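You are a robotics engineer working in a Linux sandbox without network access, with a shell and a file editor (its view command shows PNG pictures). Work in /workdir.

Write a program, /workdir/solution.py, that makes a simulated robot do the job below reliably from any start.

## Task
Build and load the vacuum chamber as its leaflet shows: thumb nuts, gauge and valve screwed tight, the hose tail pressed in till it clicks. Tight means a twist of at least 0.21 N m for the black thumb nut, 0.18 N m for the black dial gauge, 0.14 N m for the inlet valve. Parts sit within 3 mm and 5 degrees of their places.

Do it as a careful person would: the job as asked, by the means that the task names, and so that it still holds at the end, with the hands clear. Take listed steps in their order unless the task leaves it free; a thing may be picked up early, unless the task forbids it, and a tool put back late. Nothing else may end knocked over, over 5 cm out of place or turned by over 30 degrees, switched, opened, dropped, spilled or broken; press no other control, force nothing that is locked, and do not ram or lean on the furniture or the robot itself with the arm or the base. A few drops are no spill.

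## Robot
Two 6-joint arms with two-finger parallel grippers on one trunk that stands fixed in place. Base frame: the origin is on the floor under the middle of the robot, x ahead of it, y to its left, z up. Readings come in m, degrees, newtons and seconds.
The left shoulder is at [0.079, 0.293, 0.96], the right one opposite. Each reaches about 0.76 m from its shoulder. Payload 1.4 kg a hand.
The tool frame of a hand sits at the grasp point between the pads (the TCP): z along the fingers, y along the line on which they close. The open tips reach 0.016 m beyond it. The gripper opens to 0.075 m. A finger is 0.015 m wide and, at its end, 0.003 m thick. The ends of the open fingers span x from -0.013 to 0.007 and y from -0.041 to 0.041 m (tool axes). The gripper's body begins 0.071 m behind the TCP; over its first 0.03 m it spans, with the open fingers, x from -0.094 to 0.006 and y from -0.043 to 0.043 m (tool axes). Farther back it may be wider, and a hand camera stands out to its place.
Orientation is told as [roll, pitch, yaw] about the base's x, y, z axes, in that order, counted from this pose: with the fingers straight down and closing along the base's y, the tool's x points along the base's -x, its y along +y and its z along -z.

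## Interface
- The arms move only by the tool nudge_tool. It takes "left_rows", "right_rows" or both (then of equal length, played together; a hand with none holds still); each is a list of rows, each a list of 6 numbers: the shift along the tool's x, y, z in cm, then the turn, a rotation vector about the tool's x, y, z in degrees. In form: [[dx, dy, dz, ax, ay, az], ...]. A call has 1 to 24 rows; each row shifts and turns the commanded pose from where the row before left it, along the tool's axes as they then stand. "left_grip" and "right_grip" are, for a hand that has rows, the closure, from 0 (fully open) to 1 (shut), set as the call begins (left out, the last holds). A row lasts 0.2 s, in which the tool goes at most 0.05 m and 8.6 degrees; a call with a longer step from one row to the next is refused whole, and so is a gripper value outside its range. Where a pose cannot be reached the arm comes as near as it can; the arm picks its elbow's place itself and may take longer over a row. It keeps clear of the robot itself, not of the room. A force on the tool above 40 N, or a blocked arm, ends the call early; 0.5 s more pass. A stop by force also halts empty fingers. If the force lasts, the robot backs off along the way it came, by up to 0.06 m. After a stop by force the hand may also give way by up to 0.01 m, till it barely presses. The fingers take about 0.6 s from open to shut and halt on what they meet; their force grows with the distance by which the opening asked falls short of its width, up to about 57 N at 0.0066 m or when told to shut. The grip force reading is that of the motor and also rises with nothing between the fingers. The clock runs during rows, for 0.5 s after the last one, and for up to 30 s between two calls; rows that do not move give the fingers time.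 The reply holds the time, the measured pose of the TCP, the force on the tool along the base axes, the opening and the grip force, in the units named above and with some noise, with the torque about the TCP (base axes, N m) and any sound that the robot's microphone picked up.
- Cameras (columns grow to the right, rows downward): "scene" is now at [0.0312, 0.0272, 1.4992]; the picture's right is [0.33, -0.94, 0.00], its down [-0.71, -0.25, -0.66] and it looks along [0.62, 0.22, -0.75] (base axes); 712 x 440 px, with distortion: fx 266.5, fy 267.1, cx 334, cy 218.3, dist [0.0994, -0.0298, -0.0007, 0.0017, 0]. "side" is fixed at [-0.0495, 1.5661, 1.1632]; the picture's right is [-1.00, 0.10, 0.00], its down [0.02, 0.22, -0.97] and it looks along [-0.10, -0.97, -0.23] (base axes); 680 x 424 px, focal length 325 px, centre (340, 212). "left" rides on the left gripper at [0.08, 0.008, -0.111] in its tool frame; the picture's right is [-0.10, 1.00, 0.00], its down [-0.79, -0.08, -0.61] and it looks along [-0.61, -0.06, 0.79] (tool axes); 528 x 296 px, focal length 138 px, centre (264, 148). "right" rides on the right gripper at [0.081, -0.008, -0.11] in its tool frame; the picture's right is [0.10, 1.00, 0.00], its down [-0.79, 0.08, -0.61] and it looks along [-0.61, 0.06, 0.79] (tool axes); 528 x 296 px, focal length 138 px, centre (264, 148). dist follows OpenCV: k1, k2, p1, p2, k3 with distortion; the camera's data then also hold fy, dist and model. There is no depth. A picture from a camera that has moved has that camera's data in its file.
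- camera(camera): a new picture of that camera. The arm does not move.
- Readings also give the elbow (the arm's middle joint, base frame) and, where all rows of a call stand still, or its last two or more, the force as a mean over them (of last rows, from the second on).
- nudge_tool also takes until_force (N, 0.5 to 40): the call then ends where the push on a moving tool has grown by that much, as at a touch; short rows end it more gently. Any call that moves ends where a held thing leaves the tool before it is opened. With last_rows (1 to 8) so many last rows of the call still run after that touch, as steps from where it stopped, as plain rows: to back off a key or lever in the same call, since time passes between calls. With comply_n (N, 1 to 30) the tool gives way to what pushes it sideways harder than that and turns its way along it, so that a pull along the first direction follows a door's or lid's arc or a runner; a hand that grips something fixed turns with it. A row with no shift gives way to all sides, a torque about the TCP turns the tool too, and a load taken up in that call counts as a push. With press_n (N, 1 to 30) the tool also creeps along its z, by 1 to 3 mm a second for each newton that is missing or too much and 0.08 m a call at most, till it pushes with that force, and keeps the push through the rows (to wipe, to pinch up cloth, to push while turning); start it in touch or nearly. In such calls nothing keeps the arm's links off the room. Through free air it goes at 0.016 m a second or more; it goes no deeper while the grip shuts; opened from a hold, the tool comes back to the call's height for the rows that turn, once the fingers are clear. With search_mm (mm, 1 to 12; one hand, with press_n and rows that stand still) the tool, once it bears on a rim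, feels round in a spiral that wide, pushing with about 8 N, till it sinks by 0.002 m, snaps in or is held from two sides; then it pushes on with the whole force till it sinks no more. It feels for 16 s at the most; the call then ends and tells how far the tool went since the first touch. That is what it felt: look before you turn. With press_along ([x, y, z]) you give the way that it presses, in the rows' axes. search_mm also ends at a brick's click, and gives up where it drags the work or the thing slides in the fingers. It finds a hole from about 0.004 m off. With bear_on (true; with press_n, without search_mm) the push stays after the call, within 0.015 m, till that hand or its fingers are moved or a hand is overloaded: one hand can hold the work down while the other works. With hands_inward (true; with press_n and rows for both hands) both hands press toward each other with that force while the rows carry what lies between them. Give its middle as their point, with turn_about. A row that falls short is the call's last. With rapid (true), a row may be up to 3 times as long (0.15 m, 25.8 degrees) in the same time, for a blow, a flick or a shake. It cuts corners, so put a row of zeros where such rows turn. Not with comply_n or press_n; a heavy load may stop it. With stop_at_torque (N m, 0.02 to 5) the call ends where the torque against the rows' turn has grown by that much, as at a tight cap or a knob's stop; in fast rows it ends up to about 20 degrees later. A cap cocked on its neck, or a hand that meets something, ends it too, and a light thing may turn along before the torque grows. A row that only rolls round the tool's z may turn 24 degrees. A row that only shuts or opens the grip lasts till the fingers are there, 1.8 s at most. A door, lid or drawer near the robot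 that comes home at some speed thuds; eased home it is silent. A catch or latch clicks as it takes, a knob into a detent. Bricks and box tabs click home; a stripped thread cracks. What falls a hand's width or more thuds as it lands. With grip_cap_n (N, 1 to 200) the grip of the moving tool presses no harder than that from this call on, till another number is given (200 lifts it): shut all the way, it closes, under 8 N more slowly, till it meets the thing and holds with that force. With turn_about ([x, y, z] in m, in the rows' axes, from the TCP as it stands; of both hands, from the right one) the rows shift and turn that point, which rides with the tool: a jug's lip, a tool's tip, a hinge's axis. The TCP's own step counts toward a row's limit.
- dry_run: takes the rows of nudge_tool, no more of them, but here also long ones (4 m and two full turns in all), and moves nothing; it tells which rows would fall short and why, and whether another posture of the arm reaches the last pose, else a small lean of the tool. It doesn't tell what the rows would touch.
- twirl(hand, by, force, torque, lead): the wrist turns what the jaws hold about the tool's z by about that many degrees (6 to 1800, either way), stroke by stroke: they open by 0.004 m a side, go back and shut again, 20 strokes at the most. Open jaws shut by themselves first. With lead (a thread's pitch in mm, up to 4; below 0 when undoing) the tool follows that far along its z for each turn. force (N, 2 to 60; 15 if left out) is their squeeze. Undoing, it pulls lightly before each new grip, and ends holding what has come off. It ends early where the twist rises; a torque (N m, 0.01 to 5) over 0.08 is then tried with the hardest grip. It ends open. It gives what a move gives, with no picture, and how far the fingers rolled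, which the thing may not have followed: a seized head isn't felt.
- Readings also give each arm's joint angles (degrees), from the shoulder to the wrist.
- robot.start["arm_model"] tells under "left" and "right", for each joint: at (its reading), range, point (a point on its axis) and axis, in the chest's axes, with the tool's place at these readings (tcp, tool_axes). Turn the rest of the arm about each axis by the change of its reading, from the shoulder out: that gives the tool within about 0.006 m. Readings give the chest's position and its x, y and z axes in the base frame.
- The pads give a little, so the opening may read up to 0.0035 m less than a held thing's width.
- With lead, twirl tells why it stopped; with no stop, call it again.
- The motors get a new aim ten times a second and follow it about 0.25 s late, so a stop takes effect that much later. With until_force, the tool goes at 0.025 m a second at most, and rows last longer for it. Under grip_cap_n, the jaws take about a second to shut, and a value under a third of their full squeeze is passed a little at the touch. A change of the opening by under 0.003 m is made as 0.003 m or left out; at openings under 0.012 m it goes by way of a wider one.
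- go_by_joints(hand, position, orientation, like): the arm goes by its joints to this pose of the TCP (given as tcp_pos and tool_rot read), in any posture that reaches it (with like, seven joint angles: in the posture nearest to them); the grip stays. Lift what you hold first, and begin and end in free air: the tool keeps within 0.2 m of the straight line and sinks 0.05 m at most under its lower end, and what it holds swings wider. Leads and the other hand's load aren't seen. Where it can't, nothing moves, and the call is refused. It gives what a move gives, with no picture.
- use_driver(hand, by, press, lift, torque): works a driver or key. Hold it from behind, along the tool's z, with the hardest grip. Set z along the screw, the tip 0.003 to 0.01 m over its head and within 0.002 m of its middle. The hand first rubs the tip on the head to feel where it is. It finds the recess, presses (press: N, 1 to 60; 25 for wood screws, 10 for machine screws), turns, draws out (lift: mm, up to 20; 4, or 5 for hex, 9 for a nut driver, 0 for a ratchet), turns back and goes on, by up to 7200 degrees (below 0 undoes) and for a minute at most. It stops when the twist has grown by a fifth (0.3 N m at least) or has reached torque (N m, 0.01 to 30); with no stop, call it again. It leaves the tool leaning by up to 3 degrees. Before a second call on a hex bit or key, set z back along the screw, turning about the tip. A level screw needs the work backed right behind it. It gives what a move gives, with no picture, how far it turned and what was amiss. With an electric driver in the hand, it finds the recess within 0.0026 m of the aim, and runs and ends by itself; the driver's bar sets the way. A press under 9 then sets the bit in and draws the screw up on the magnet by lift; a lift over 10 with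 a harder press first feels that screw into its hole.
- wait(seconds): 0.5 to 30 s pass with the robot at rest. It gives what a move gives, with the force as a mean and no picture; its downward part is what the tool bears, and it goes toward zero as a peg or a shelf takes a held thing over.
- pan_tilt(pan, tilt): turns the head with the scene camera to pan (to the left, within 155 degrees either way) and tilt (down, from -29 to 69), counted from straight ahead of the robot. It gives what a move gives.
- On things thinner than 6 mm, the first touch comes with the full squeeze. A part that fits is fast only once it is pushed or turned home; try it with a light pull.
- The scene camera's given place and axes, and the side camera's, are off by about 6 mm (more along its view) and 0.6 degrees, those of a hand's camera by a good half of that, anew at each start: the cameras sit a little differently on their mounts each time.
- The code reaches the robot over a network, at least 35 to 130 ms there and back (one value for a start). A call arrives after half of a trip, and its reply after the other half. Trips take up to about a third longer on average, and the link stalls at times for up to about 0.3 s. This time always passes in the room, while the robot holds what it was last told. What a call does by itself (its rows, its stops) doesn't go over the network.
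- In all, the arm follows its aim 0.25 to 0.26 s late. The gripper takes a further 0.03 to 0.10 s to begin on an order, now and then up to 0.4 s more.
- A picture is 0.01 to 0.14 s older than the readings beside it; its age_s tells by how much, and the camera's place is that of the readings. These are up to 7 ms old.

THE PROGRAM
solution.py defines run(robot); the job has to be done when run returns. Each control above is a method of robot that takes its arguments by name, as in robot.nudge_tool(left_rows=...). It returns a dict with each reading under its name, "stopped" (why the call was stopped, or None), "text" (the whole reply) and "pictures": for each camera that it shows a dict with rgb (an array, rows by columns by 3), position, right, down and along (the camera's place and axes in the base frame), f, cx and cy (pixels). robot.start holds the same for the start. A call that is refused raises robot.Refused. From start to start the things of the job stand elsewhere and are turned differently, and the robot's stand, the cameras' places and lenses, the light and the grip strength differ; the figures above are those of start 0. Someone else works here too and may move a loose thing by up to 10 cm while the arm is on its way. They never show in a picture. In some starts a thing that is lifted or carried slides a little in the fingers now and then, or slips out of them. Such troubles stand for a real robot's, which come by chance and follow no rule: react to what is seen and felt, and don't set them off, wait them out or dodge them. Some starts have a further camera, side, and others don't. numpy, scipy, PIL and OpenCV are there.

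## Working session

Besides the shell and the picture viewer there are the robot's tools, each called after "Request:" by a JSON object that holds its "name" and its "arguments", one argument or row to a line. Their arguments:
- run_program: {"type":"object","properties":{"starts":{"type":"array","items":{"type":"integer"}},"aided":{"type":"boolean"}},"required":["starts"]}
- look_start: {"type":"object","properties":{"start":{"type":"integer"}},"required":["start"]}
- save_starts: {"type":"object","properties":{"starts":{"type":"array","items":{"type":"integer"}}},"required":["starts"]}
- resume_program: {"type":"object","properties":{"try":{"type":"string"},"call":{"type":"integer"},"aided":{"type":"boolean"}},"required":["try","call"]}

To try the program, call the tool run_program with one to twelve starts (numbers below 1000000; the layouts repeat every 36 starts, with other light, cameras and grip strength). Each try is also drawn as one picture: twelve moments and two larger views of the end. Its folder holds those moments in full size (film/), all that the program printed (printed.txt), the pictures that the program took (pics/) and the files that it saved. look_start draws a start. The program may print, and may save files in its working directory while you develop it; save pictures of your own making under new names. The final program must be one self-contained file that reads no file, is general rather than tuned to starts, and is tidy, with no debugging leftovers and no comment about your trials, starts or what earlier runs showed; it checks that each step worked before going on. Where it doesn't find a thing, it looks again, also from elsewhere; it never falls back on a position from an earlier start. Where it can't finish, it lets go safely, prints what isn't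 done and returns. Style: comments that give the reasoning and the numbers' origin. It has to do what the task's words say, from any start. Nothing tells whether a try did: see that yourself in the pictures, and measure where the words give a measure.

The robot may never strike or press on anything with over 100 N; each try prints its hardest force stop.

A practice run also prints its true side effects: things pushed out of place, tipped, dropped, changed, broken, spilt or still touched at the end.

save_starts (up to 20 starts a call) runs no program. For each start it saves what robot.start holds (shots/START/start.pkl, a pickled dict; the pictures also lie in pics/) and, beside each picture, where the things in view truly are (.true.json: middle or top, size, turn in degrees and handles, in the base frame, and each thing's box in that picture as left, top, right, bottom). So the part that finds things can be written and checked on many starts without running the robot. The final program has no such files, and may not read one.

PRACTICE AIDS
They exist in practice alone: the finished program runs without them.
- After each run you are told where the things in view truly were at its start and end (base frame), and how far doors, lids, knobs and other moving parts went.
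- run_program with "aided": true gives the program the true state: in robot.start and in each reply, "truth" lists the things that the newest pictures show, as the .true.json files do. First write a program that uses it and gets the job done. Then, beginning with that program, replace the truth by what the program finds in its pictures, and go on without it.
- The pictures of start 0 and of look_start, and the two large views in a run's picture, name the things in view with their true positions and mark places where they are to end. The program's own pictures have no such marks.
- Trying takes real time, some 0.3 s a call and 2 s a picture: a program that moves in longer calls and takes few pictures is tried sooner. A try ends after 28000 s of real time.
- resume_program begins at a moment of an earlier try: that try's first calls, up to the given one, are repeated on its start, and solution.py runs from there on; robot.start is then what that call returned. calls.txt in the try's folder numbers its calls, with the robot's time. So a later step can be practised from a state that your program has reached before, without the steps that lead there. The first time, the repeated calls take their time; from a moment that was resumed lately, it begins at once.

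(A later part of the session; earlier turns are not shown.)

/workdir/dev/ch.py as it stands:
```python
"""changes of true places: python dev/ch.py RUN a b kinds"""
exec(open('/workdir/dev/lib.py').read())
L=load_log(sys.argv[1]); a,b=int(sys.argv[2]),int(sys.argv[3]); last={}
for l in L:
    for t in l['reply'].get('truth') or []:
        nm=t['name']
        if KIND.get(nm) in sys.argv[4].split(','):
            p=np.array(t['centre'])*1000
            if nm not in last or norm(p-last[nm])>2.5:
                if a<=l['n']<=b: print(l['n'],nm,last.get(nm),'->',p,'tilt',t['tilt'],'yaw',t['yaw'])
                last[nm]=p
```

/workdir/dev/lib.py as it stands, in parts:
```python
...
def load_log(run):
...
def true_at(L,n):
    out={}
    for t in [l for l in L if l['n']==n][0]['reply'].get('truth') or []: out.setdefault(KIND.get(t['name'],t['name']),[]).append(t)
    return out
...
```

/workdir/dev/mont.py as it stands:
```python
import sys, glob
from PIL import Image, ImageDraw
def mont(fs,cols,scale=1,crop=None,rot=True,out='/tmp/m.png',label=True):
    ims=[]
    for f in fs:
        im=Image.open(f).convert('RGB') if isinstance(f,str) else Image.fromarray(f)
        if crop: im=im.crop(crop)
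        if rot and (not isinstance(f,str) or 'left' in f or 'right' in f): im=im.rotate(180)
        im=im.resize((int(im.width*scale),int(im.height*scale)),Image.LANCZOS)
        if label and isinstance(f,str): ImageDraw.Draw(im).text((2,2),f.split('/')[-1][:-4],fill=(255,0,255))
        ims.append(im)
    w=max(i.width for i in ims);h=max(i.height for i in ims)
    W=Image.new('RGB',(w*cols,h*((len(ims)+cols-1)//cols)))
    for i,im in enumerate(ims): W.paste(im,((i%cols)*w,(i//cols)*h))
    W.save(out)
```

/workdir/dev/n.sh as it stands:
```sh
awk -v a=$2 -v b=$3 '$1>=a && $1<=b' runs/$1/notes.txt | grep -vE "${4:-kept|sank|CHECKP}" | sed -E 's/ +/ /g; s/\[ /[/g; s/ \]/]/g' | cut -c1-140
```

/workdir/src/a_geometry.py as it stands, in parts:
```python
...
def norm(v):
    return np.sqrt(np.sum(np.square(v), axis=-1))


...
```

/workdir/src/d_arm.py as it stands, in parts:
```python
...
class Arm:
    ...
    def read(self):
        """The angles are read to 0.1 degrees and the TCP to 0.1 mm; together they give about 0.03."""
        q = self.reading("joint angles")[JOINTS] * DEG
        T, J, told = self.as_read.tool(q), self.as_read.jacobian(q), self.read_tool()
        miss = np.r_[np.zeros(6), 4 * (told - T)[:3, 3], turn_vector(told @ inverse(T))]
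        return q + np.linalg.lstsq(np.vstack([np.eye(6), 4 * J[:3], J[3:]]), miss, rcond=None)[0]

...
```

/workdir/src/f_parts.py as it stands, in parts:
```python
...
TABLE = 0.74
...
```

```bash
cd /workdir && bash dev/n.sh 039_start16 470 570 "kept|sank|anchor|target" | head -60; python - <<'E'
exec(open('/workdir/dev/lib.py').read())
L=load_log('039_start16')
for l in L:
    if 484<=l['n']<=570 and (l['reply'].get('heard') or l['n'] in (495,500,505,510,515,520,525,532,540,567)):
        tr=true_at(L,l['n']); print(l['n'],l['name'],l['reply'].get('heard'),[(np.round(np.array(t['centre'])*1000).tolist(),t['tilt']) for t in tr.get('ring',[])])
E
```

```text
 471 held [0. -0.07 -0.03] [-0.01 0.33 0.] 1.00 1.00 0.45 19.50
 472 CHECKPOINT over ring wall 1044 clock 913.60
 474 held [-0.44 -0.14 0.14] [0.11 -0.19 0.01] 0.83 0.82 0.45 19.50
 474 miss [0.74 1.41] 0.01 askew 0.25 above 12.97
 480 held [0.04 0.01 0.12] [0.03 0.12 -0.] 0.84 0.83 0.45 19.50
 480 miss [-0.61 0.15] 0.01 askew 0.29 above 6.05
 492 SITS ring [1.24 0.84 1.87] [0.68 -0.45 -0.] 0.44 0.53
 494 watch 6.64 False [4.53 -28.51 96.36]
 497 watch 5.57 False [25.73 73.19 74.49]
 500 inspected ring [407.12 97.05 877.11] 0.70 [408.6 99.3 887.9] yaw 123.3 tilt 0.7
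 500 CHECKPOINT done ring wall 1096 clock 960.00
 500 FAILED the ring has not stayed in its place
 500 CHECKPOINT failed ring wall 1096 clock 960.00
 503 watch 7.28 True [24.93 70.8 100.24]
 504 watch 6.49 False [-61.68 -40.32 68.95]
 507 inspected ring [408.63 99.26 877.11] 0.69 [407.9 98.9 888.9] yaw 124.1 tilt 8.9
 507 PLAN ring left 0.59 24.00 20.00
 510 sight ring [0.09 0.54 -0.18] 0.73 0.71 0.61
 512 sight ring [-0.02 1.08 -0.15] -0.84 0.65 0.61
 514 at grasp [-0.03 -0.53 0.03] [0.16 0.01 0.78]
 515 opening 0.10 0.1
 515 FAILED the fingers closed to 0.1 mm on the ring
 515 CHECKPOINT failed ring wall 1131 clock 993.60
 519 watch 6.56 False [8.63 77.31 66.04]
 521 watch 6.64 False [-19.52 -62.98 75.91]
 524 inspected ring [407.8 100.38 877.11] 0.72 [408.7 98.7 887.3] yaw 118.5 tilt 3.1
 524 PLAN ring left 0.61 24.00 20.00
 526 sight ring [-2.1 1.1 -0.78] 1.50 0.71 0.58
 528 sight ring [-0.22 -0.6 -1.24] 6.56 0.57 0.54
 531 at grasp [-0.12 0.39 0.3] [-0.1 0.24 -6.82]
 532 ~ heard: thud
 532 opening 0.00 17.8
 532 FAILED the fingers closed to 0.0 mm on the ring
 532 CHECKPOINT failed ring wall 1162 clock 1027.60
 536 watch 6.65 False [-1.33 -69.84 72.15]
 539 watch 6.49 False [21.83 71.26 72.42]
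 542 inspected ring [406.26 98.97 877.11] 0.00 [406.4 99.1 888.9] yaw 126.8 tilt 8.9
 546 sightings [(np.float64(-0.37), array([444., 96., 877.])), (np.float64(-0.32), array([447., 42., 877.])), (np.float64(-0.3), array([462.
 546 watch 6.54 False [-8.35 75.14 68.88]
 549 watch 6.30 False [-42.16 -41.8 82.06]
 551 inspected ring [444. 96. 877.11] 0.36 [459.9 105.8 872.1] yaw 22.6 tilt 58.1
 551 watch 6.58 False [-14.57 49.14 86.01]
 554 watch 5.32 False [-63.43 -23.92 73.72]
 556 inspected ring [447. 42. 877.11] 0.36 [459.9 105.8 872.1] yaw 22.6 tilt 58.1
 556 watch 6.49 False [-6.73 73.86 72.62]
 558 watch 6.42 False [-61.92 -45.62 68.69]
 560 inspected ring [462. 60. 877.11] 0.36 [459.9 105.8 872.1] yaw 22.6 tilt 58.1
 560 watch 6.15 False [-14.04 70.13 85.43]
 562 sightings [(np.float64(-0.15), array([483., 36., 753.])), (np.float64(-0.14), array([420., -9., 753.])), (np.float64(-0.12), array([471
 562 watch 5.16 False [-45.27 -81.67 92.57]
 565 watch 3.52 False [-0.64 83.98 152.53]
 567 inspected ring [483. 36. 752.91] 0.70 [495.7 59.8 743.8] yaw 15.5 tilt 83.6
 567 FAILED neither hand can take the ring
 567 CHECKPOINT failed ring wall 1226 clock 1114.50
 569 watch 3.15 False [-17.89 77.17 107.09]
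495 nudge_tool None [([409.0, 100.0, 888.0], 10), ([334.0, -358.0, 767.0], 0)]
500 camera None [([409.0, 100.0, 888.0], 10), ([334.0, -358.0, 767.0], 0)]
505 nudge_tool None [([409.0, 100.0, 888.0], 10), ([334.0, -358.0, 767.0], 0)]
510 camera None [([409.0, 100.0, 888.0], 10), ([334.0, -358.0, 767.0], 0)]
515 nudge_tool None [([409.0, 99.0, 886.0], 0), ([334.0, -358.0, 767.0], 0)]
520 nudge_tool None [([409.0, 99.0, 886.0], 0), ([334.0, -358.0, 767.0], 0)]
525 nudge_tool None [([409.0, 99.0, 886.0], 0), ([334.0, -358.0, 767.0], 0)]
532 nudge_tool thud [([506.0, 806.0, 750.0], 85), ([334.0, -358.0, 767.0], 0)]
540 nudge_tool None [([557.0, 826.0, 741.0], 0), ([334.0, -358.0, 767.0], 0)]
567 camera None [([557.0, 826.0, 741.0], 0), ([334.0, -358.0, 767.0], 0)]
```

```bash
cd /workdir && cat src/ib_seeking.py
```

```text
# ---------------------------------------------------------------------------
# Finding a part again after it has fallen or has been moved. What differs from the first
# pictures, and has its colours, tells where to look; two close pictures tell how it lies.
# ---------------------------------------------------------------------------

HUES = {**{kind: paint[0][0] for kind, (_, paint) in PAINT.items()},
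        **dict.fromkeys(("washer", "sinker", "lid"), "haze grey white"),
        "blank": "brass red", "ring": "blue grey", "nut": "black brass",
        "base": "blue grey white", "tube": "haze grey wood",
        "valve": "brass red grey", "gauge": "black white grey brass", "tail": "brass red"}


def hue_share(view, kind, pixels):
    view.shares = view.shares or colour_shares(view)
    return sample(sum(view.shares[name] for name in HUES[kind].split()), pixels) * view.usable(pixels)


def changes(view, before, places):
    """How surely the places look different in two pictures; a pixel's shift between them doesn't count."""
    now, then = sample(view.colour, view.project(places)), before.project(places)
    low, high = (sample(spread(before.colour, np.ones((3, 3))), then) for spread in (cv2.erode, cv2.dilate))
    differs = norm(np.maximum(np.maximum(low - now, now - high), 0) * [1, 2, 2])
    return np.where(before.usable(then), np.minimum(differs / 10, 1), 0.5)


def cheapest(places, costs, apart):
    """Costs and places, the cheapest first, no two nearer than `apart`."""
    costs = costs.copy()
    while costs.min() < np.inf:
        place = places[costs.argmin()]
        yield costs.min(), place
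        costs[norm(places - place) < apart] = np.inf


def reach_to(arm, points):
    return norm(points[..., :2] - arm.chain.root[:2])


class Seeking(Cell):
    def nearer_arm(self, thing):
        return min(self.arms, key=lambda arm: reach_to(arm, thing.T[:3, 3]))

    def on_floor(self, places, known):
        """The places brought to what a part would lie on there: the table, or a wide, flat thing."""
        places = places * [1, 1, 0] + TABLE * EZ
        for thing in known:
            if thing.kind in ("tray", "base", "lid", "battens"):
                plate = thing.body[0]
                over = plate.sideways(apply(inverse(thing.T), places)[..., :2]) < 0
                places[..., 2] = np.maximum(places[..., 2], over * (thing.T[2, 3] + plate.high))
        return places

    def lookouts(self):
        """Ever new pictures of the table: from the head, then from the hands."""
        yield self.look_over()
        behind = self.one("base").T[:3, 3] + 0.12 * EX  # what the chamber hides from the head
        for arm in self.arms:
            if self.watch(arm, behind + around(30, 0) * MM, pose(at=behind + EX), steep=True):
                yield self.look(arm)
        for turn_number in range(1, len(HEAD_TURNS)):
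            yield self.look_over(turn_number)
        for arm, place in itertools.product(self.arms, SURVEY[::2]):
            with contextlib.suppress(Failed):
                self.go(arm, self.posture(arm, place), 0.035)
                yield self.look(arm)

    def sightings(self, view, thing, lost_at):
        """The likeliest places of a lost part in a picture."""
        known, (low, high) = self.standing([thing]), WORKSPACE
        xs, ys = (np.arange(a, b, 3 * MM) for a, b in zip((self.front, low[1]), (high[0], self.left_end)))
        floor = self.on_floor(grid(xs, ys, 0).reshape(len(ys), len(xs), 3), known)
        places = floor + max(thing.size.min() / 2, 2 * MM) * EZ
        before = min(self.first_views, key=lambda first: norm(first.T[:3, 3] - view.T[:3, 3]))
        odds = changes(view, before, places) * hue_share(view, thing.kind, view.project(places))
        odds[odds > 0.1] *= unhidden(places[odds > 0.1], view.T[:3, 3], [(t.solids, t.T) for t in known] + view.hands)
        # A blot of the part's own size counts; a wider one is something else.
        width = thing.size.max() / 2.5 / (3 * MM)
        odds = (cv2.GaussianBlur(odds, (0, 0), width) - cv2.GaussianBlur(odds, (0, 0), 3 * width)).ravel()
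        floor = floor.reshape(-1, 3)
        costs = np.where(odds > 0.03, -odds / (1 + (norm(floor - lost_at) / 0.2) ** 2), np.inf)
        found = list(itertools.islice(cheapest(floor, costs, 0.6 * thing.size.max() + 12 * MM), 3))
        note("  sightings", [(round(cost, 2), np.round(place * 1000)) for cost, place in found])  #dev
        return [place for cost, place in found if cost < 0.4 * found[0][0]]

    def can_lie(self, thing, T, filling):
        """Whether a part, given by points that fill it, would rest on something at T, and not inside anything."""
        points, known = apply(T, filling), [t for t in self.standing([thing]) if t.kind != "unknown"]
        gaps = np.array([points[:, 2] - TABLE] + [t.distance(points, 10 * MM) for t in known])
        inside = gaps[[True] + [bool(t.solids) for t in known]].min(0) < -3 * MM
        return gaps.min() < 6 * MM and inside.mean() < 0.25

    def lying_fit(self, views, thing, place, last):
        """How a part lies near a place, if not as it did `last`: (how well that matches, its pose)."""
        def near(T, to=place, within=25 * MM + thing.size.max() / 2):
            return norm((apply(T, thing.middle) - to)[:2]) < within

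        former, filling = [last, thing.taken_from[0]], self.random.uniform(*thing.bounds, (2000, 3))
        filling = filling[thing.distance(apply(thing.T, filling), MM) < 0]
        others, starts = self.hiding(thing), list(filter(near, former))
        for rest in thing.rests() + [turn(tilt * DEG * EY) for tilt in (25, 50, 72) if thing.kind == "blank"]:
            slid = []
            for T in thing.laid_out(rest, place, 15 * DEG):
                outline = Outline(views[0], thing.solids, T, others)
                if len(outline.at) > 5:
                    shift, merit = outline.best_slide(T, 10 * MM + thing.size.max() / 3)
                    slid.append((merit, shifted(T, shift)))
            starts += [T for _, T in sorted(slid, key=lambda start: -start[0])[:4]]
        if thing.kind == "tray":  # its outline is the same either way round
            starts = [T for T in starts if T[:3, 0] @ last[:3, 0] > 0]

        def rated(T, propped):
            """Each edge found speaks for a pose and each missing one against; a propped pose needs more."""
            spread = level_spread(T, (6, 6, 6, 10, 10, 10) if propped else (5, 5, 1.5, 1, 1, 8))
            fit = Fit(views, thing.solids, T, spread, others, (7, 5, 3, 2, 1.5, 1.5)[not propped:])
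            outlines = [o for o in (Outline(view, thing.solids, fit.T, others) for view in views) if len(o.at)]
            if fit.seen < 0.3 or not outlines or not near(fit.T) or not self.can_lie(thing, fit.T, filling):
                return -np.inf, 0.0, T
            hue = np.hstack([hue_share(o.view, thing.kind, o.at + 1.5 * o.normals) for o in outlines]).mean()
            seen = sum(len(o.at) / o.whole for o in outlines) / len(views)
            match = fit.match / np.sqrt(thing.plainness) * min(hue / 0.4, 1) * min(seen / 0.4, 1)
            return (match - 0.3 - 0.1 * propped) * sum(o.weights.sum() for o in outlines), match, fit.T

        fits = [rated(T, propped) for T in starts for propped in (False, True)]
        for attempt in range(27):  # shake the best three, ever less
            T = sorted(fits, key=lambda fit: -fit[0])[attempt % 3][2] @ pose(at=thing.middle)
            shake = self.random.normal(0, np.repeat([5 * MM, 16 * DEG], 3)) * (1 - attempt / 27)
            fits.append(rated(T @ nudged(shake) @ pose(at=-thing.middle), True))
        self.all_fits = fits  #dev
        _, match, T = max(fits, key=lambda fit: fit[0])
        if not any(near(T, apply(old, thing.middle), thing.size.max() / 2) for old in former):
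            # Edges that were there from the start belong to something else.
            before = Fit(nearest_views(self.first_views, T, 3)[1:], thing.solids, T, (3, 3, 2, 1, 1, 1), reaches=(2, 1.5))
            match -= max(before.match - 0.15, 0)
        return match, T

    def keep_off(self, thing, place, radius):
        """While a part is sought, the hands stay over the height that it may have near a place."""
        height = max(15 * MM, *(np.ptp(thing.corners @ rest[2]) for rest in thing.rests()))
        room = Round((thing.size.max() / 2 + radius) / MM, (-400, height / MM))
        self.things = self.things + [Thing("unknown", flat(*place), [room])]

    def inspect(self, thing, place, last):
        """The same, from two close pictures taken across each other."""
        points, views = place + around(thing.size.max() / 2 + 10 * MM, 10 * MM), []
        nearer = min(self.arms, key=lambda arm: reach_to(arm, place))
        if norm((apply(last, thing.middle) - place)[:2]) > MM or apply(last, thing.corners)[:, 2].min() > place[2] + 15 * MM:
            thing.T = thing.laid_out(np.eye(3), place)[0]
        self.keep_off(thing, place, 15 * MM)
        for arm in (nearer, nearer, self.other(nearer), self.other(nearer)):
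            if len(views) < 2:
                with contextlib.suppress(Failed):
                    self.park(self.other(arm))
                if self.watch(arm, points, views[0].T if views else pose(at=place + EX), steep=True, sought=thing):
                    views.append(self.look(arm))
        return self.lying_fit(views, thing, place, last) if views else (0.0, last)

    def best_find(self, thing):
        """The same for the best of the places where a part may have got to."""
        last, lost_at = thing.T, self.on_floor(apply(thing.T, thing.middle), self.standing([thing]))
        best, tried, known = (0.0, last), [], self.things
        self.keep_off(thing, np.r_[lost_at[:2], TABLE], 0.1)
        self.things += [Thing("unknown", last, thing.body)] * (thing.fitted or thing.on_tray)
        sightings = (place for view in self.lookouts() for place in self.sightings(view, thing, lost_at))
        try:
            for place in itertools.chain([lost_at], sightings):
                if all(norm(place - other) > 10 * MM for other in tried[1:]):
                    best = max(best, self.inspect(thing, place, last), key=lambda found: found[0])
                    tried.append(place)
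                    note("  inspected", thing.kind, place * 1000, best[0], fmt(best[1]))  #dev
                    stayed = norm(apply(best[1], thing.middle) - apply(last, thing.middle)) < 3.5 * MM
                    if best[0] > (0.5 if stayed else 0.68 - 0.03 * len(tried)) or len(tried) > 9:
                        break
        finally:
            self.things, thing.T = known, last
        return best[0], thing.right_way_up(best[1])

    def locate(self, thing):
        """Search for a part. One that was built in counts as there unless it is plainly seen elsewhere."""
        last, (match, T) = thing.T, self.best_find(thing)
        shift = apply(T, thing.middle) - apply(last, thing.middle)
        tipped = tilt_of(inverse(T) @ last) > np.clip(6 * MM / thing.size.max(), 7 * DEG, 20 * DEG)
        as_before = abs(shift[2]) < 3.5 * MM and not tipped and not toppled(last)
        seated, thing.sought = thing.on_tray or thing.fitted, True
        if match < (0.6 if seated else 0.45) or (seated and as_before and norm(shift) < 3.5 * MM):
            return
        thing.on_tray = thing.fitted = False
        if as_before:
            self.set_pose(thing, T)
        else:
            thing.T = T
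```

```bash
cd /workdir && bash dev/n.sh 039_start14 100 300 "kept|sank|anchor|target|CHECKP" | cut -c1-110 | head -90
```

```text
 100 pull [-8.36 -9.96 -0.17 0. 0. 0.] [-2.37 2.8 -0.67] 0.52 4.60
 101 pull [-8.95 -9.26 -0.17 0. 0. 0.05] [1.03 3.27 -1.58] -0.25 4.30
 105 sight base [1.81 7.36 1.61] 0.10 0.65 0.69
 110 BASE [429.7 103.8 740.2] yaw -179.1 tilt 0.1 [429.7 105.8 743.4] yaw -179.0 tilt 0.9 0.73
 110 PLAN black gasket left 2.30 30.00 11.30
 112 sight black gasket [-1.91 3.23 3.04] 0.00 0.98 0.82
 114 sight black gasket [-0.29 -0.17 2.99] 0.00 0.96 0.84
 115 at grasp [0.05 0.22 0.06] [-0.11 0.09 0.2]
 116 opening 10.60 17.1
 118 held [1.31 0.11 -0.64] [0.78 -0.12 -0.16] 0.96 0.41 0.79 10.60
 122 watch 2.34 False [116.94 -224.36 115.75]
 125 held [-0.27 -0.23 0.28] [-0.11 0.03 0.03] 0.76 0.78 0.79 10.60
 129 held [0.49 0.33 -1.1] [0.45 0.38 0.] 0.64 0.53 0.71 10.60
 129 miss [-0.46 0.16] -0.02 askew 0.25 above 11.42
 132 held [0.28 0.28 0.23] [-0.18 -0.51 -0.06] 0.82 0.75 0.71 10.60
 132 miss [-0.68 0.59] -0.02 askew 0.38 above 5.59
 140 SITS black gasket [-0.57 -0.25 0.21] [0.06 -0.21 -0.] 0.71 0.43
 140 PLAN cradle left 4.23 30.00 30.00
 142 sight cradle [-1.33 1.21 1.58] 0.34 0.90 0.91
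 144 sight cradle [0.25 -0.37 2.] 0.08 0.81 0.91
 146 at grasp [0.59 0.61 0.78] [0.12 -0.68 -0.01]
 147 opening 29.30 16.5
 149 held [-0.14 0.09 -1.1] [-0.08 1.37 -0.29] 0.78 0.69 0.68 29.30
 151 watch 2.82 False [132.71 -214.16 79.89]
 153 held [-0.72 0.08 0.58] [0.02 -0.18 0.01] 0.69 0.73 0.68 29.30
 156 held [-0.64 0.04 0.41] [-0.09 -0.21 0.12] 0.65 0.62 0.68 29.30
 156 miss [1.98 -0.67] -0.03 askew 0.20 above 12.33
 161 held [1.12 -0.22 -0.8] [0.25 -0.43 -0.03] 0.51 0.58 0.68 29.30
 161 miss [0.36 0.25] -0.18 askew 0.64 above 5.58
 164 under 0.73 at [0.02 0.22 0.03] [0. 0.49]
 167 held [1.41 -0.17 -0.91] [0.17 -0.56 0.13] 0.62 0.59 0.69 29.30
 167 miss [-1.91 -0.17] -0.40 askew 1.28 above 2.60
 176 under 0.45 at [0.63 1.06 0.06] [0.65 0.79]
 179 held [1.21 -0.11 -0.69] [0.05 0.04 0.09] 0.59 0.55 0.69 29.30
 179 miss [-2.17 -1.22] 0.04 askew 1.46 above 1.84
 182 under 1.13 at [0.07 -0.51 -0.12] [-0.33 -0.31]
 185 held [-0.07 -0.06 -0.03] [0.19 0.06 0.19] 0.58 0.58 0.69 29.30
 185 miss [-0.23 0.69] 0.00 askew 0.56 above 3.05
 191 under 1.25 at [0.02 -0.36 -0.08] [-0.33 -0.39]
 195 held [-1.27 0.13 0.76] [-0.09 0.52 -0.07] 0.51 0.48 0.69 29.00
 195 miss [1.4 0.04] 0.07 askew 0.13 above 4.85
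 199 under 0.94 at [-0.16 0.03 -0.01] [-0.47 -0.29]
 202 held [1.07 -0.14 -0.72] [0.14 -0.17 0.19] 0.59 0.54 0.69 29.00
 202 miss [-1.43 0.9] -0.17 askew 0.44 above 2.84
 210 under 1.08 at [-0.6 0.17 -0.11] [-1.12 -0.61]
 214 held [0.16 -0.16 -0.07] [0.11 0.08 -0.16] 0.55 0.55 0.68 29.00
 214 miss [0.68 -0.26] 0.11 askew 0.53 above 2.78
 218 under 1.47 at [0.8 -0.21 -0.17] [0.54 0.14]
 221 held [0.1 0.14 0.04] [0.01 0.2 0.22] 0.54 0.53 0.69 29.00
 221 miss [-1.8 -0.92] 0.17 askew 0.91 above 2.62
 223 under 1.58 at [-0.46 -0.63 -0.06] [-1.26 -0.79]
 226 held [-1.02 0.1 0.64] [-0.07 0.02 -0.16] 0.48 0.52 0.69 29.00
 226 miss [1.12 0.89] 0.04 askew 0.19 above 3.37
 229 under 1.30 at [0.42 -0.16 0.1] [-0.14 0.06]
 232 FAILED the cradle does not go into its seat
 236 watch 3.68 True [130.26 -215.06 73.18]
 237 held [-2.88 0.38 2.2] [-0.28 0.71 -0.44] 0.70 0.65 0.67 29.00
 240 held [-3.03 0.32 2.59] [-0.38 -0.81 -0.46] 0.59 0.49 0.67 29.00
 240 miss [4.71 -2.48] 0.30 askew 0.42 above 14.97
 249 held [-0.06 -0.03 -0.83] [0.16 2.1 -0.04] 0.56 0.52 0.67 29.00
 249 miss [-0.18 0.33] 0.27 askew 0.15 above 7.15
 253 under 0.67 at [-0.06 0.17 -0.02] [-0.13 0.45]
 256 held [-0. -0.03 0.71] [0.04 -1.92 -0.17] 0.62 0.55 0.67 29.00
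 256 miss [-0.73 -1.18] 0.13 askew 1.91 above 3.56
 261 under 0.14 at [0.33 -0.22 0.07] [0.37 -0.35]
 264 held [-0.08 0.08 0.11] [-0.11 -0.31 0.16] 0.61 0.61 0.67 29.00
 264 miss [-0.81 -0.29] -0.43 askew 1.97 above 3.53
 268 under -0.15 at [-0.32 -0.02 -0.01] [-0.55 -0.71]
 271 held [-0.18 -0.11 0.21] [-0.03 -0.27 -0.18] 0.60 0.61 0.67 29.00
 271 miss [0.04 0.08] 0.12 askew 1.74 above 3.74
 272 under 0.47 at [-0.38 -0.2 -0.05] [-0.58 -0.26]
 276 held [-0.14 -0.12 0.18] [-0.02 -0.81 -0.18] 0.59 0.56 0.67 29.00
 276 miss [0.74 0.37] 0.20 askew 2.41 above 4.08
 283 under -0.09 at [0.6 -0.11 -0.08] [1.3 -0.42]
 288 held [0.34 0.09 -1.04] [0.04 -2.63 0.14] 0.65 0.56 0.69 29.30
 288 miss [-4.05 -0.09] -0.01 askew 5.87 above 3.49
 294 held [-0.42 0.01 0.32] [-0.08 -0.2 -0.06] 0.70 0.69 0.68 29.30
 294 miss [-0.04 0.1] 0.02 askew 0.42 above 5.00
 295 under -0.06 at [-0.7 -0. 0.01] [-0.48 0.12]
```

```bash
cd /workdir && cat > dev/und.py <<'E'
"""true place of a part at each peck, in the base's axes: python dev/und.py RUN kind a b"""
exec(open('/workdir/dev/lib.py').read())
np.set_printoptions(precision=1)
run,kind,a,b=sys.argv[1],sys.argv[2],int(sys.argv[3]),int(sys.argv[4]); L=load_log(run)
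for l in open(f'/workdir/runs/{run}/notes.txt'):
    w=l.split()
    if w and w[0].isdigit() and a<=int(w[0])<=b and any(k in l for k in (' under ','SITS',' down ','FAILED')):
        tr=true_at(L,int(w[0]))
        if kind in tr and 'base' in tr:
            B=np.array(tr['base'][0]['centre'][:2]); t=min(tr[kind],key=lambda t:norm(t['centre'][:2]-B))
            print(' '.join(w)[:70].ljust(70),'| true',np.r_[(t['centre'][:2]-B),t['foot_top_z'][0]-TABLE]*1000,'tilt',t['tilt'],'yaw',t['yaw']-tr['base'][0]['yaw'])
E
python dev/und.py 039_start14 cradle 150 340; echo; python dev/und.py 039_start4 tube 300 600;  python dev/und.py 039_start4 'red gasket' 560 700; echo; python dev/und.py 039_start20 lid 400 620
```

```text
164 under 0.73 at [0.02 0.22 0.03] [0. 0.49]                           | true [ 1.  1. 19.] tilt 2 yaw 179.0
176 under 0.45 at [0.63 1.06 0.06] [0.65 0.79]                         | true [ 0.  1. 21.] tilt 1 yaw 179.0
182 under 1.13 at [ 0.07 -0.51 -0.12] [-0.33 -0.31]                    | true [-2.  0. 21.] tilt 1 yaw 179.0
191 under 1.25 at [ 0.02 -0.36 -0.08] [-0.33 -0.39]                    | true [-2.  0. 21.] tilt 0 yaw 179.0
199 under 0.94 at [-0.16 0.03 -0.01] [-0.47 -0.29]                     | true [-1.  0. 20.] tilt 1 yaw 179.0
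210 under 1.08 at [-0.6 0.17 -0.11] [-1.12 -0.61]                      | true [-2.  1. 21.] tilt 1 yaw 179.0
218 under 1.47 at [ 0.8 -0.21 -0.17] [0.54 0.14]                       | true [-1.  1. 21.] tilt 1 yaw 179.0
223 under 1.58 at [-0.46 -0.63 -0.06] [-1.26 -0.79]                    | true [-3.  0. 21.] tilt 0 yaw 179.0
229 under 1.30 at [ 0.42 -0.16 0.1 ] [-0.14 0.06]                      | true [-2.  0. 21.] tilt 0 yaw 179.0
232 FAILED the cradle does not go into its seat                        | true [ 4. -2. 32.] tilt 2 yaw 180.0
253 under 0.67 at [-0.06 0.17 -0.02] [-0.13 0.45]                      | true [ 2.  1. 19.] tilt 1 yaw 180.0
261 under 0.14 at [ 0.33 -0.22 0.07] [ 0.37 -0.35]                     | true [ 2.  0. 19.] tilt 2 yaw 180.0
268 under -0.15 at [-0.32 -0.02 -0.01] [-0.55 -0.71]                   | true [ 1.  0. 19.] tilt 2 yaw 180.0
272 under 0.47 at [-0.38 -0.2 -0.05] [-0.58 -0.26]                     | true [ 1.  0. 18.] tilt 2 yaw 180.0
283 under -0.09 at [ 0.6 -0.11 -0.08] [ 1.3 -0.42]                     | true [ 3.  0. 16.] tilt 7 yaw 180.0
295 under -0.06 at [-0.7 -0. 0.01] [-0.48 0.12]                        | true [ 1.  0. 20.] tilt 1 yaw 180.0
306 under 0.10 at [0.3 0.29 0.02] [0.34 0.63]                          | true [ 1.  2. 21.] tilt 1 yaw 180.0
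320 under 6.79 at [-0.58 0.05 0.16] [-1.45 0.32]                       | true [-1.  0. 14.] tilt 0 yaw 180.0
321 down [-1. 1.23 -0.83] [-0.05 0.32 -0.04]                           | true [-1.  1. 13.] tilt 0 yaw 180.0
326 SITS cradle [-0.91 0.1 1.38] [-0.52 -0.53 -0.02] 0.74 0.82         | true [-1.  1. 13.] tilt 0 yaw 180.0

327 under 5.71 at [ 0.32 -0.01 0.04] [-1.17 0.9 ]                      | true [168. 204.   0.] tilt 0 yaw 161.0
328 down [-0.31 -0.8 0.15] [ 0.12 -0.1 -0.04]                          | true [168. 204.   0.] tilt 0 yaw 161.0
333 SITS sinker [-0.02 -1.01 -0.58] [-0.1 -1.19 0.14] 0.83 0.93        | true [168. 204.   0.] tilt 0 yaw 161.0
359 under 2.69 at [-0.37 0.09 0. ] [1.38 0.09]                         | true [ 0.  0. 17.] tilt 1 yaw 112.0
365 under 2.22 at [ 0.89 -0.99 -0. ] [ 1.2 -0.57]                      | true [ 0.  0. 17.] tilt 1 yaw 112.0
372 under 2.66 at [1.51 0.05 0. ] [1.32 0.39]                          | true [ 0.  1. 17.] tilt 1 yaw 112.0
377 under 2.20 at [-0.65 -1.29 -0. ] [ 0.33 -1.56]                     | true [-1.  0. 17.] tilt 1 yaw 112.0
383 under 2.09 at [0.75 1.35 0. ] [ 1.25 -0.14]                        | true [ 0.  1. 17.] tilt 1 yaw 112.0
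390 under 2.21 at [-0.57 -2.24 0. ] [ 0.82 -1.06]                      | true [-1.  0. 17.] tilt 1 yaw 112.0
401 under 2.36 at [ 2.37 -0.32 0. ] [1.2 0.28]                         | true [ 0.  1. 17.] tilt 1 yaw 112.0
409 under 2.49 at [-1.15 1.01 0. ] [ 0.91 -0.13]                       | true [ 0.  1. 17.] tilt 1 yaw 112.0
419 under 2.23 at [ 2.53 -0.77 0. ] [ 1.4 -0.25]                       | true [ 0.  0. 17.] tilt 1 yaw 112.0
422 FAILED the tube does not go into its seat                          | true [ 0. -1. 29.] tilt 0 yaw 112.0
440 under 2.75 at [ 0.35 -0.35 0. ] [ 0.57 -0.56]                      | true [ 0.  0. 17.] tilt 1 yaw 111.0
445 under 2.43 at [ 0.18 -0.2 0. ] [ 0.43 -0.3 ]                       | true [ 0.  0. 17.] tilt 1 yaw 111.0
450 under 2.48 at [ 0.19 -0.22 0. ] [ 0.43 -0.27]                      | true [-1.  0. 17.] tilt 1 yaw 112.0
458 under 2.34 at [-0.03 -1.05 -0. ] [ 0.29 -1.14]                     | true [-1.  0. 17.] tilt 1 yaw 111.0
467 under 2.31 at [0.37 1.77 0. ] [0.85 0.11]                          | true [ 0.  0. 17.] tilt 1 yaw 112.0
472 under 1.95 at [ 1.34 -1.53 -0. ] [ 0.94 -0.68]                     | true [-1.  0. 17.] tilt 1 yaw 112.0
481 under 2.32 at [-2.1 -0. 0. ] [ 0. -1.1]                            | true [-1.  0. 17.] tilt 1 yaw 112.0
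500 under 2.51 at [-0.66 1.37 0. ] [1.14 0.43]                         | true [ 0.  0. 17.] tilt 1 yaw 112.0
511 under 1.94 at [-0.56 -2.38 -0. ] [-0.18 -1.33]                     | true [-1. -1. 17.] tilt 1 yaw 112.0
514 FAILED the tube does not go into its seat                          | true [ 4. -3. 31.] tilt 1 yaw 112.0
555 under 6.93 at [-0.25 0.09 0. ] [-0.64 0.77]                        | true [-1.  0. 19.] tilt 0 yaw 133.0
556 down [-1.45 0.69 -0.19] [ 0.29 0.1 -0.26]                          | true [-1.  0. 17.] tilt 0 yaw 132.0
561 SITS tube [-0.9 0.08 1.16] [ 0.13 -0.07 -0. ] 0.34 0.80            | true [-1.  0. 17.] tilt 0 yaw 132.0
589 under -0.69 at [ 0.06 0.14 -0. ] [ 0.46 -0.25]                     | true [-1.  0. 17.] tilt 0 yaw 132.0
596 under 3.66 at [-0.12 -0.15 0. ] [-0.81 -0.05]                      | true [-1.  0. 17.] tilt 0 yaw 132.0
561 SITS tube [-0.9 0.08 1.16] [ 0.13 -0.07 -0. ] 0.34 0.80            | true [213. 380.   0.] tilt 0 yaw 201.0
589 under -0.69 at [ 0.06 0.14 -0. ] [ 0.46 -0.25]                     | true [  1.  -2. 125.] tilt 1 yaw 123.0
596 under 3.66 at [-0.12 -0.15 0. ] [-0.81 -0.05]                      | true [  0.  -1. 120.] tilt 2 yaw 123.0
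604 under 3.09 at [ 0.36 -0.6 -0. ] [0.62 0.41]                        | true [  1.  -1. 119.] tilt 4 yaw 123.0
614 under 3.45 at [ 0.57 1.72 -0. ] [-0.61 1.47]                       | true [  0.   0. 120.] tilt 2 yaw 122.0
626 under -1.18 at [ 0.03 -0.93 -0. ] [ 1.23 -1.3 ]                    | true [  2.  -3. 123.] tilt 4 yaw 122.0
636 under -2.18 at [-0.99 -0.57 0. ] [ 0.5 -0.52]                      | true [  1.  -3. 126.] tilt 2 yaw 122.0
643 under 0.75 at [0.76 0.64 0. ] [1.19 0.21]                          | true [  2.  -1. 122.] tilt 4 yaw 123.0
655 under -0.85 at [ 0.65 -1.45 0. ] [ 1.27 -2.23]                     | true [  2.  -3. 126.] tilt 1 yaw 123.0
666 under 5.86 at [0.77 1.87 0. ] [0.1 1.35]                           | true [  0.   0. 120.] tilt 1 yaw 123.0
667 down [-0.77 -0.46 1.99] [-0.09 -0.22 -0.21]                        | true [  0.   0. 121.] tilt 2 yaw 123.0
672 SITS red gasket [0.04 0.62 1.5 ] [0.39 0.12 0. ] 0.90 0.93         | true [  0.   0. 121.] tilt 0 yaw 123.0

404 under 5.49 at [ 0.15 -0.03 0. ] [-0.3 1.41]                        | true [ 196. -229.   12.] tilt 0 yaw -19.0
405 down [-1.3 -0.38 -1.42] [ 0.17 0.13 -0.12]                         | true [ 196. -229.   12.] tilt 0 yaw -19.0
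410 SITS red gasket [-0.73 0.1 -0.09] [-0.05 -0.2 -0. ] 0.93 0.98      | true [ 196. -229.   12.] tilt 0 yaw -19.0
438 under -2.09 at [ 0.03 -0.08 -0.07] [0.58 0.91]                     | true [ 15.   5. 160.] tilt 1 yaw 0.0
453 under -1.41 at [-1.28 -0.29 0.25] [-1.36 -0.18]                    | true [ 12.   5. 160.] tilt 0 yaw 0.0
464 under -0.04 at [ 0.09 -0.15 0.35] [1.65 1.84]                      | true [ 15.   7. 160.] tilt 0 yaw 0.0
475 under -2.06 at [-0.04 0.03 0.13] [-0.48 0.73]                      | true [ 13.   7. 160.] tilt 0 yaw 0.0
486 under -1.87 at [-0.55 -0.83 0.06] [-0.24 -0.83]                    | true [ 13.   5. 160.] tilt 0 yaw 0.0
491 under -1.41 at [ 0.51 0.07 -0.21] [0.7 0.28]                       | true [ 13.   6. 160.] tilt 0 yaw 0.0
497 under -1.88 at [-0.58 0.45 0.18] [0.11 0.02]                       | true [ 13.   6. 160.] tilt 0 yaw 0.0
503 under -1.71 at [ 0.27 -0.58 0.13] [ 0.9 -0.7]                      | true [ 13.   5. 160.] tilt 0 yaw 0.0
512 under -2.27 at [-0.85 -0.89 -0.02] [-0.46 -0.62]                   | true [ 12.   6. 160.] tilt 0 yaw 0.0
516 FAILED the lid does not go into its seat                           | true [ 15.   6. 166.] tilt 2 yaw 0.0
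530 under -1.76 at [-0.1 -0.11 -0.05] [1.48 1.03]                      | true [ 14.   7. 160.] tilt 0 yaw 0.0
539 under -1.90 at [-0.64 -0.44 -0. ] [-0.29 -0.67]                    | true [ 13.   5. 160.] tilt 0 yaw 0.0
547 under -2.07 at [-0.77 0.56 -0.16] [-0.74 0.89]                     | true [ 13.   6. 160.] tilt 0 yaw 0.0
553 under -1.91 at [ 0.07 -0.66 -0.03] [ 0.34 -0.73]                   | true [ 13.   5. 160.] tilt 0 yaw 0.0
559 under -1.06 at [-0.25 0.59 0.06] [-0.45 0.54]                      | true [ 13.   5. 160.] tilt 0 yaw 0.0
571 under 7.80 at [-0.42 -1.3 0.03] [-1.56 -2.06]                      | true [ 12.   3. 148.] tilt 2 yaw 0.0
572 down [-0.77 -1.24 0.58] [-0.07 0.41 0.06]                          | true [ 13.   4. 131.] tilt 0 yaw 0.0
577 SITS lid [-0.16 0.45 0.74] [ 0.25 -0.06 0.21] 0.82 0.74            | true [ 12.   4. 131.] tilt 0 yaw 0.0
602 down [ 2.9 -1.68 1.44] [-0.69 -0.51 0.22]                          | true [ 12.   4. 131.] tilt 0 yaw 0.0
```

```bash
cd /workdir && bash dev/n.sh 039_start14 470 600 "kept|sank|anchor|target|CHECKP" | cut -c1-130 | head -60; python dev/ch.py 039_start14 440 600 "sinker,tube" | cut -c1-120 | head -50
```

```text
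 473 held [0.27 0.05 -0.07] [-0.1 -0.25 -0.01] 0.71 0.74 0.62 29.80
 473 miss [-1.62 -1.28] -0.43 askew 1.87 above 5.44
 479 under 4.81 at [-0.02 -0.17 0.05] [-1.33 0.86]
 480 down [-0.05 1.04 -2.65] [-0.05 0.36 -0.02]
 485 SITS sinker [-0.78 -0.14 -1.74] [0.76 -0.13 0.16] 0.70 0.93
 485 PLAN tube left 0.55 24.00 5.20
 487 sight tube [-0.62 2.4 1.26] -0.02 0.73 0.98
 489 sight tube [-0.3 -0.11 0.84] -0.02 0.64 0.96
 492 at grasp [-0.04 -0.09 0.88] [-0.04 -0.01 -0.02]
 493 opening 5.50 49.9
 495 held [1.43 -0.07 -0.62] [0.23 0.56 -0.15] 0.63 0.46 0.88 5.50
 497 watch 2.42 False [-29.17 -264.04 121.37]
 499 held [0.84 -0.09 0.18] [0.51 0.55 -0.08] 0.47 0.32 0.87 5.50
 503 held [1.62 -0.24 -1.67] [0.2 -0.51 -0.14] 0.13 0.05 0.75 5.80
 503 miss [-2.54 0.33] -0.01 askew 0.44 above 17.83
 515 held [1.88 0.42 -0.76] [0.26 -0.48 -0.2] 0.11 0.08 0.72 5.80
 515 miss [-8.84 0.64] 0.01 askew 1.18 above 14.93
 528 SLID
 528 held [0.5 -0.01 1.39] [-0.29 15.03 0.] 0.27 0.04 0.77 5.80
 528 miss [-6.85 -4.38] 0.02 askew 1.55 above 12.57
 541 held [0.87 0.49 0.51] [1.29 10.41 -0.57] 0.21 0.07 0.72 5.80
 541 miss [-8.4 -4.08] 0.02 askew 1.62 above 12.46
 554 held [1.53 0.79 0.41] [-0.06 9.97 -0.25] 0.23 0.05 0.71 5.80
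 554 miss [-9.18 -1.48] 0.00 askew 1.36 above 11.96
 567 SLID
 567 held [-1.35 0.83 -1.66] [1.38 14.54 -0.37] 0.36 0.11 0.67 5.80
 567 miss [-9. 4.71] -0.02 askew 1.25 above 4.97
 579 held [-0.95 1.33 -2.3] [1.8 10.05 -0.47] 0.20 0.10 0.69 5.80
 579 miss [-8.51 5.56] -0.03 askew 1.57 above 5.82
 589 FAILED the tube does not come to rest over its seat
 593 watch 3.16 True [-28.25 -262.76 122.59]
 594 SLID
 594 held [-0.67 -0.29 2.26] [-0.32 12.53 0.36] 0.42 0.10 0.87 5.80
 598 held [0.08 0.16 -1.02] [-0.12 -0.61 -0.03] 0.40 0.24 0.72 5.80
 598 miss [-3.2 4.24] -0.01 askew 0.41 above 18.58
455 steel sinker weight [506. 467. 753.] -> [508. 468. 778.] tilt 0 yaw -150.0
459 steel sinker weight [508. 468. 778.] -> [398. 121. 962.] tilt 3 yaw -177.0
460 steel sinker weight [398. 121. 962.] -> [425. 105. 872.] tilt 1 yaw -179.0
464 steel sinker weight [425. 105. 872.] -> [429. 104. 862.] tilt 2 yaw -179.0
469 steel sinker weight [429. 104. 862.] -> [432. 105. 863.] tilt 3 yaw -179.0
471 steel sinker weight [432. 105. 863.] -> [430. 107. 855.] tilt 2 yaw -179.0
478 steel sinker weight [430. 107. 855.] -> [428. 104. 855.] tilt 2 yaw -179.0
479 steel sinker weight [428. 104. 855.] -> [426. 106. 845.] tilt 1 yaw -179.0
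480 steel sinker weight [426. 106. 845.] -> [427. 106. 842.] tilt 1 yaw -179.0
494 clear chamber tube [567. 324. 795.] -> [569. 324. 820.] tilt 0 yaw -174.0
496 clear chamber tube [569. 324. 820.] -> [426. 104. 964.] tilt 1 yaw 146.0
500 clear chamber tube [426. 104. 964.] -> [427. 108. 841.] tilt 8 yaw 148.0
500 steel sinker weight [427. 106. 842.] -> [400. 146. 774.] tilt 141 yaw -164.0
511 clear chamber tube [427. 108. 841.] -> [430. 108. 839.] tilt 9 yaw 148.0
519 clear chamber tube [430. 108. 839.] -> [427. 111. 839.] tilt 9 yaw 149.0
523 clear chamber tube [427. 111. 839.] -> [427. 113. 837.] tilt 10 yaw 149.0
525 steel sinker weight [400. 146. 774.] -> [398. 146. 772.] tilt 150 yaw -158.0
539 clear chamber tube [427. 113. 837.] -> [430. 113. 836.] tilt 10 yaw 149.0
542 clear chamber tube [430. 113. 836.] -> [425. 114. 836.] tilt 10 yaw 149.0
546 steel sinker weight [398. 146. 772.] -> [395. 145. 772.] tilt 152 yaw -158.0
551 clear chamber tube [425. 114. 836.] -> [427. 112. 836.] tilt 10 yaw 149.0
552 clear chamber tube [427. 112. 836.] -> [431. 111. 835.] tilt 10 yaw 150.0
555 clear chamber tube [431. 111. 835.] -> [426. 108. 836.] tilt 9 yaw 149.0
556 steel sinker weight [395. 145. 772.] -> [392. 144. 770.] tilt 159 yaw -155.0
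565 clear chamber tube [426. 108. 836.] -> [429. 107. 828.] tilt 10 yaw 149.0
568 clear chamber tube [429. 107. 828.] -> [425. 109. 836.] tilt 10 yaw 149.0
577 clear chamber tube [425. 109. 836.] -> [428. 107. 829.] tilt 9 yaw 149.0
580 clear chamber tube [428. 107. 829.] -> [425. 109. 836.] tilt 10 yaw 149.0
588 clear chamber tube [425. 109. 836.] -> [428. 107. 830.] tilt 9 yaw 149.0
591 clear chamber tube [428. 107. 830.] -> [429. 106. 979.] tilt 9 yaw 149.0
593 clear chamber tube [429. 106. 979.] -> [416. 110. 966.] tilt 12 yaw 149.0
595 clear chamber tube [416. 110. 966.] -> [435.  98. 838.] tilt 4 yaw 149.0
```

```bash
cd /workdir && bash dev/n.sh 039_start13 0 125 "kept|sank|anchor|target|CHECKP|held|miss|pull" | cut -c1-150 | head -50; cat dev/dryall.sh; ls runs/039_start13 | head -30 | tr '\n' ' '
```

```text
 36 candidate base [540.22 103.61 735.57] 0.99 0.80
 36 candidate tray [421.09 -148.48 735.88] 0.70 0.78
 36 candidate lid [649.83 -157.73 744.9] 0.83 0.91
 36 candidate red gasket [777.65 442.73 734.65] 0.89 0.95
 36 candidate black gasket [515.99 467.94 747.31] 0.93 0.97
 36 candidate cradle [719.94 8.8 734.3] 0.57 0.70
 36 candidate sinker [385.05 433.48 736.45] 0.70 0.78
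 36 candidate tube [623.76 286.62 734.8] 0.81 0.64
 36 candidate tube [611.62 277.19 740.02] 0.60 0.25
 36 candidate tube [673.3 315.23 747.06] 0.60 0.10
 36 candidate tube [560.47 -145.49 746.3] 0.46 0.10
 36 candidate nut [397.51 121.67 735.96] 0.84 0.99
 36 candidate nut [724.98 229.64 732.32] 0.77 0.88
 36 candidate nut [510.84 342.58 734.81] 0.69 0.91
 36 SITE [0.46 0.11 0.74]
 36 ASIDE nut left 0.52 0.87 18.00 [399. 120.8 740.2] yaw -0.0 tilt 0.0 [384.8 280. 740.] yaw 90.0 tilt 0.0
 39 sight nut [-0.03 -1.09 0.61] 0.00 0.97 0.83
 41 sight nut [-0.58 -0.24 1.17] 0.00 0.89 0.85
 43 at grasp [-0.6 0.59 -0.34] [-0.13 0.08 -0.09]
 44 opening 29.00 34.5
 53 DRAG left 13.36 47.00 [-87.11 7.36 -0.44] [35.31 28.78 29.75]
 55 sight base [-0.43 -2.09 1.11] 0.05 0.78 0.68
 57 sight base [-0.48 -0.2 1.75] -0.01 0.60 0.55
 61 at grasp [0.82 0.44 1.08] [-0.19 0.19 0.04]
 62 opening 3.70 58.4
 72 sight base [9.76 -1.02 0.82] 4.28 0.76 0.70
 78 BASE [465.5 113.3 740.4] yaw -84.6 tilt 0.1 [466.5 115.1 740.4] yaw -84.8 tilt 0.4 0.64
 78 PLAN black gasket left 1.54 30.00 11.30
 80 sight black gasket [0.01 0.77 0.71] 0.00 0.91 0.78
 82 sight black gasket [0.02 0.11 0.94] -0.00 0.95 0.83
 88 at grasp [0.68 -1.37 0.66] [-0.4 -0.19 -0.16]
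 89 opening 10.30 32.4
 95 watch 2.96 False [-174.65 -185.35 58.78]
 112 SITS black gasket [-0.2 0.12 0.01] [0.92 -0.32 -0.] 0.64 0.40
 112 FAILED neither hand can take the cradle
 117 watch 0.70 False [-139.39 -110.58 149.64]
 119 watch 0.37 False [-209.93 -78.68 196.17]
 121 inspected cradle [721.04 7.96 740.] 0.92 [721. 5.8 744.9] yaw 155.5 tilt 0.9
 121 FAILED neither hand can take the cradle
 123 watch 1.17 True [-209.08 -76.54 197.43]
 124 watch 0.07 False [-226.04 -59.9 196.95]
cd /workdir
(OMP_NUM_THREADS=1 python dev/dry.py /tmp/a.png $(seq 0 11) > /tmp/a.txt 2>&1 &  OMP_NUM_THREADS=1 python dev/dry.py /tmp/b.png $(seq 12 23) > /tmp/b.txt 2>&1; wait); cat /tmp/a.txt /tmp/b.txt | sed -E 's/ (was|rin|tai|tub|red|sin|lid)[LR][012]//g; s/ nut[LR][012]//g; s/ val[LR][012]/ v/; s/ gau[LR][0123]/ g/'
calls.txt film film.png log.pkl notes.txt pics printed.txt snaps.pkl solution.py state_100.pkl state_112.pkl state_121.pkl state_139.pkl state_149.pkl state_166.pkl state_173.pkl state_180.pkl state_91.pkl 
```

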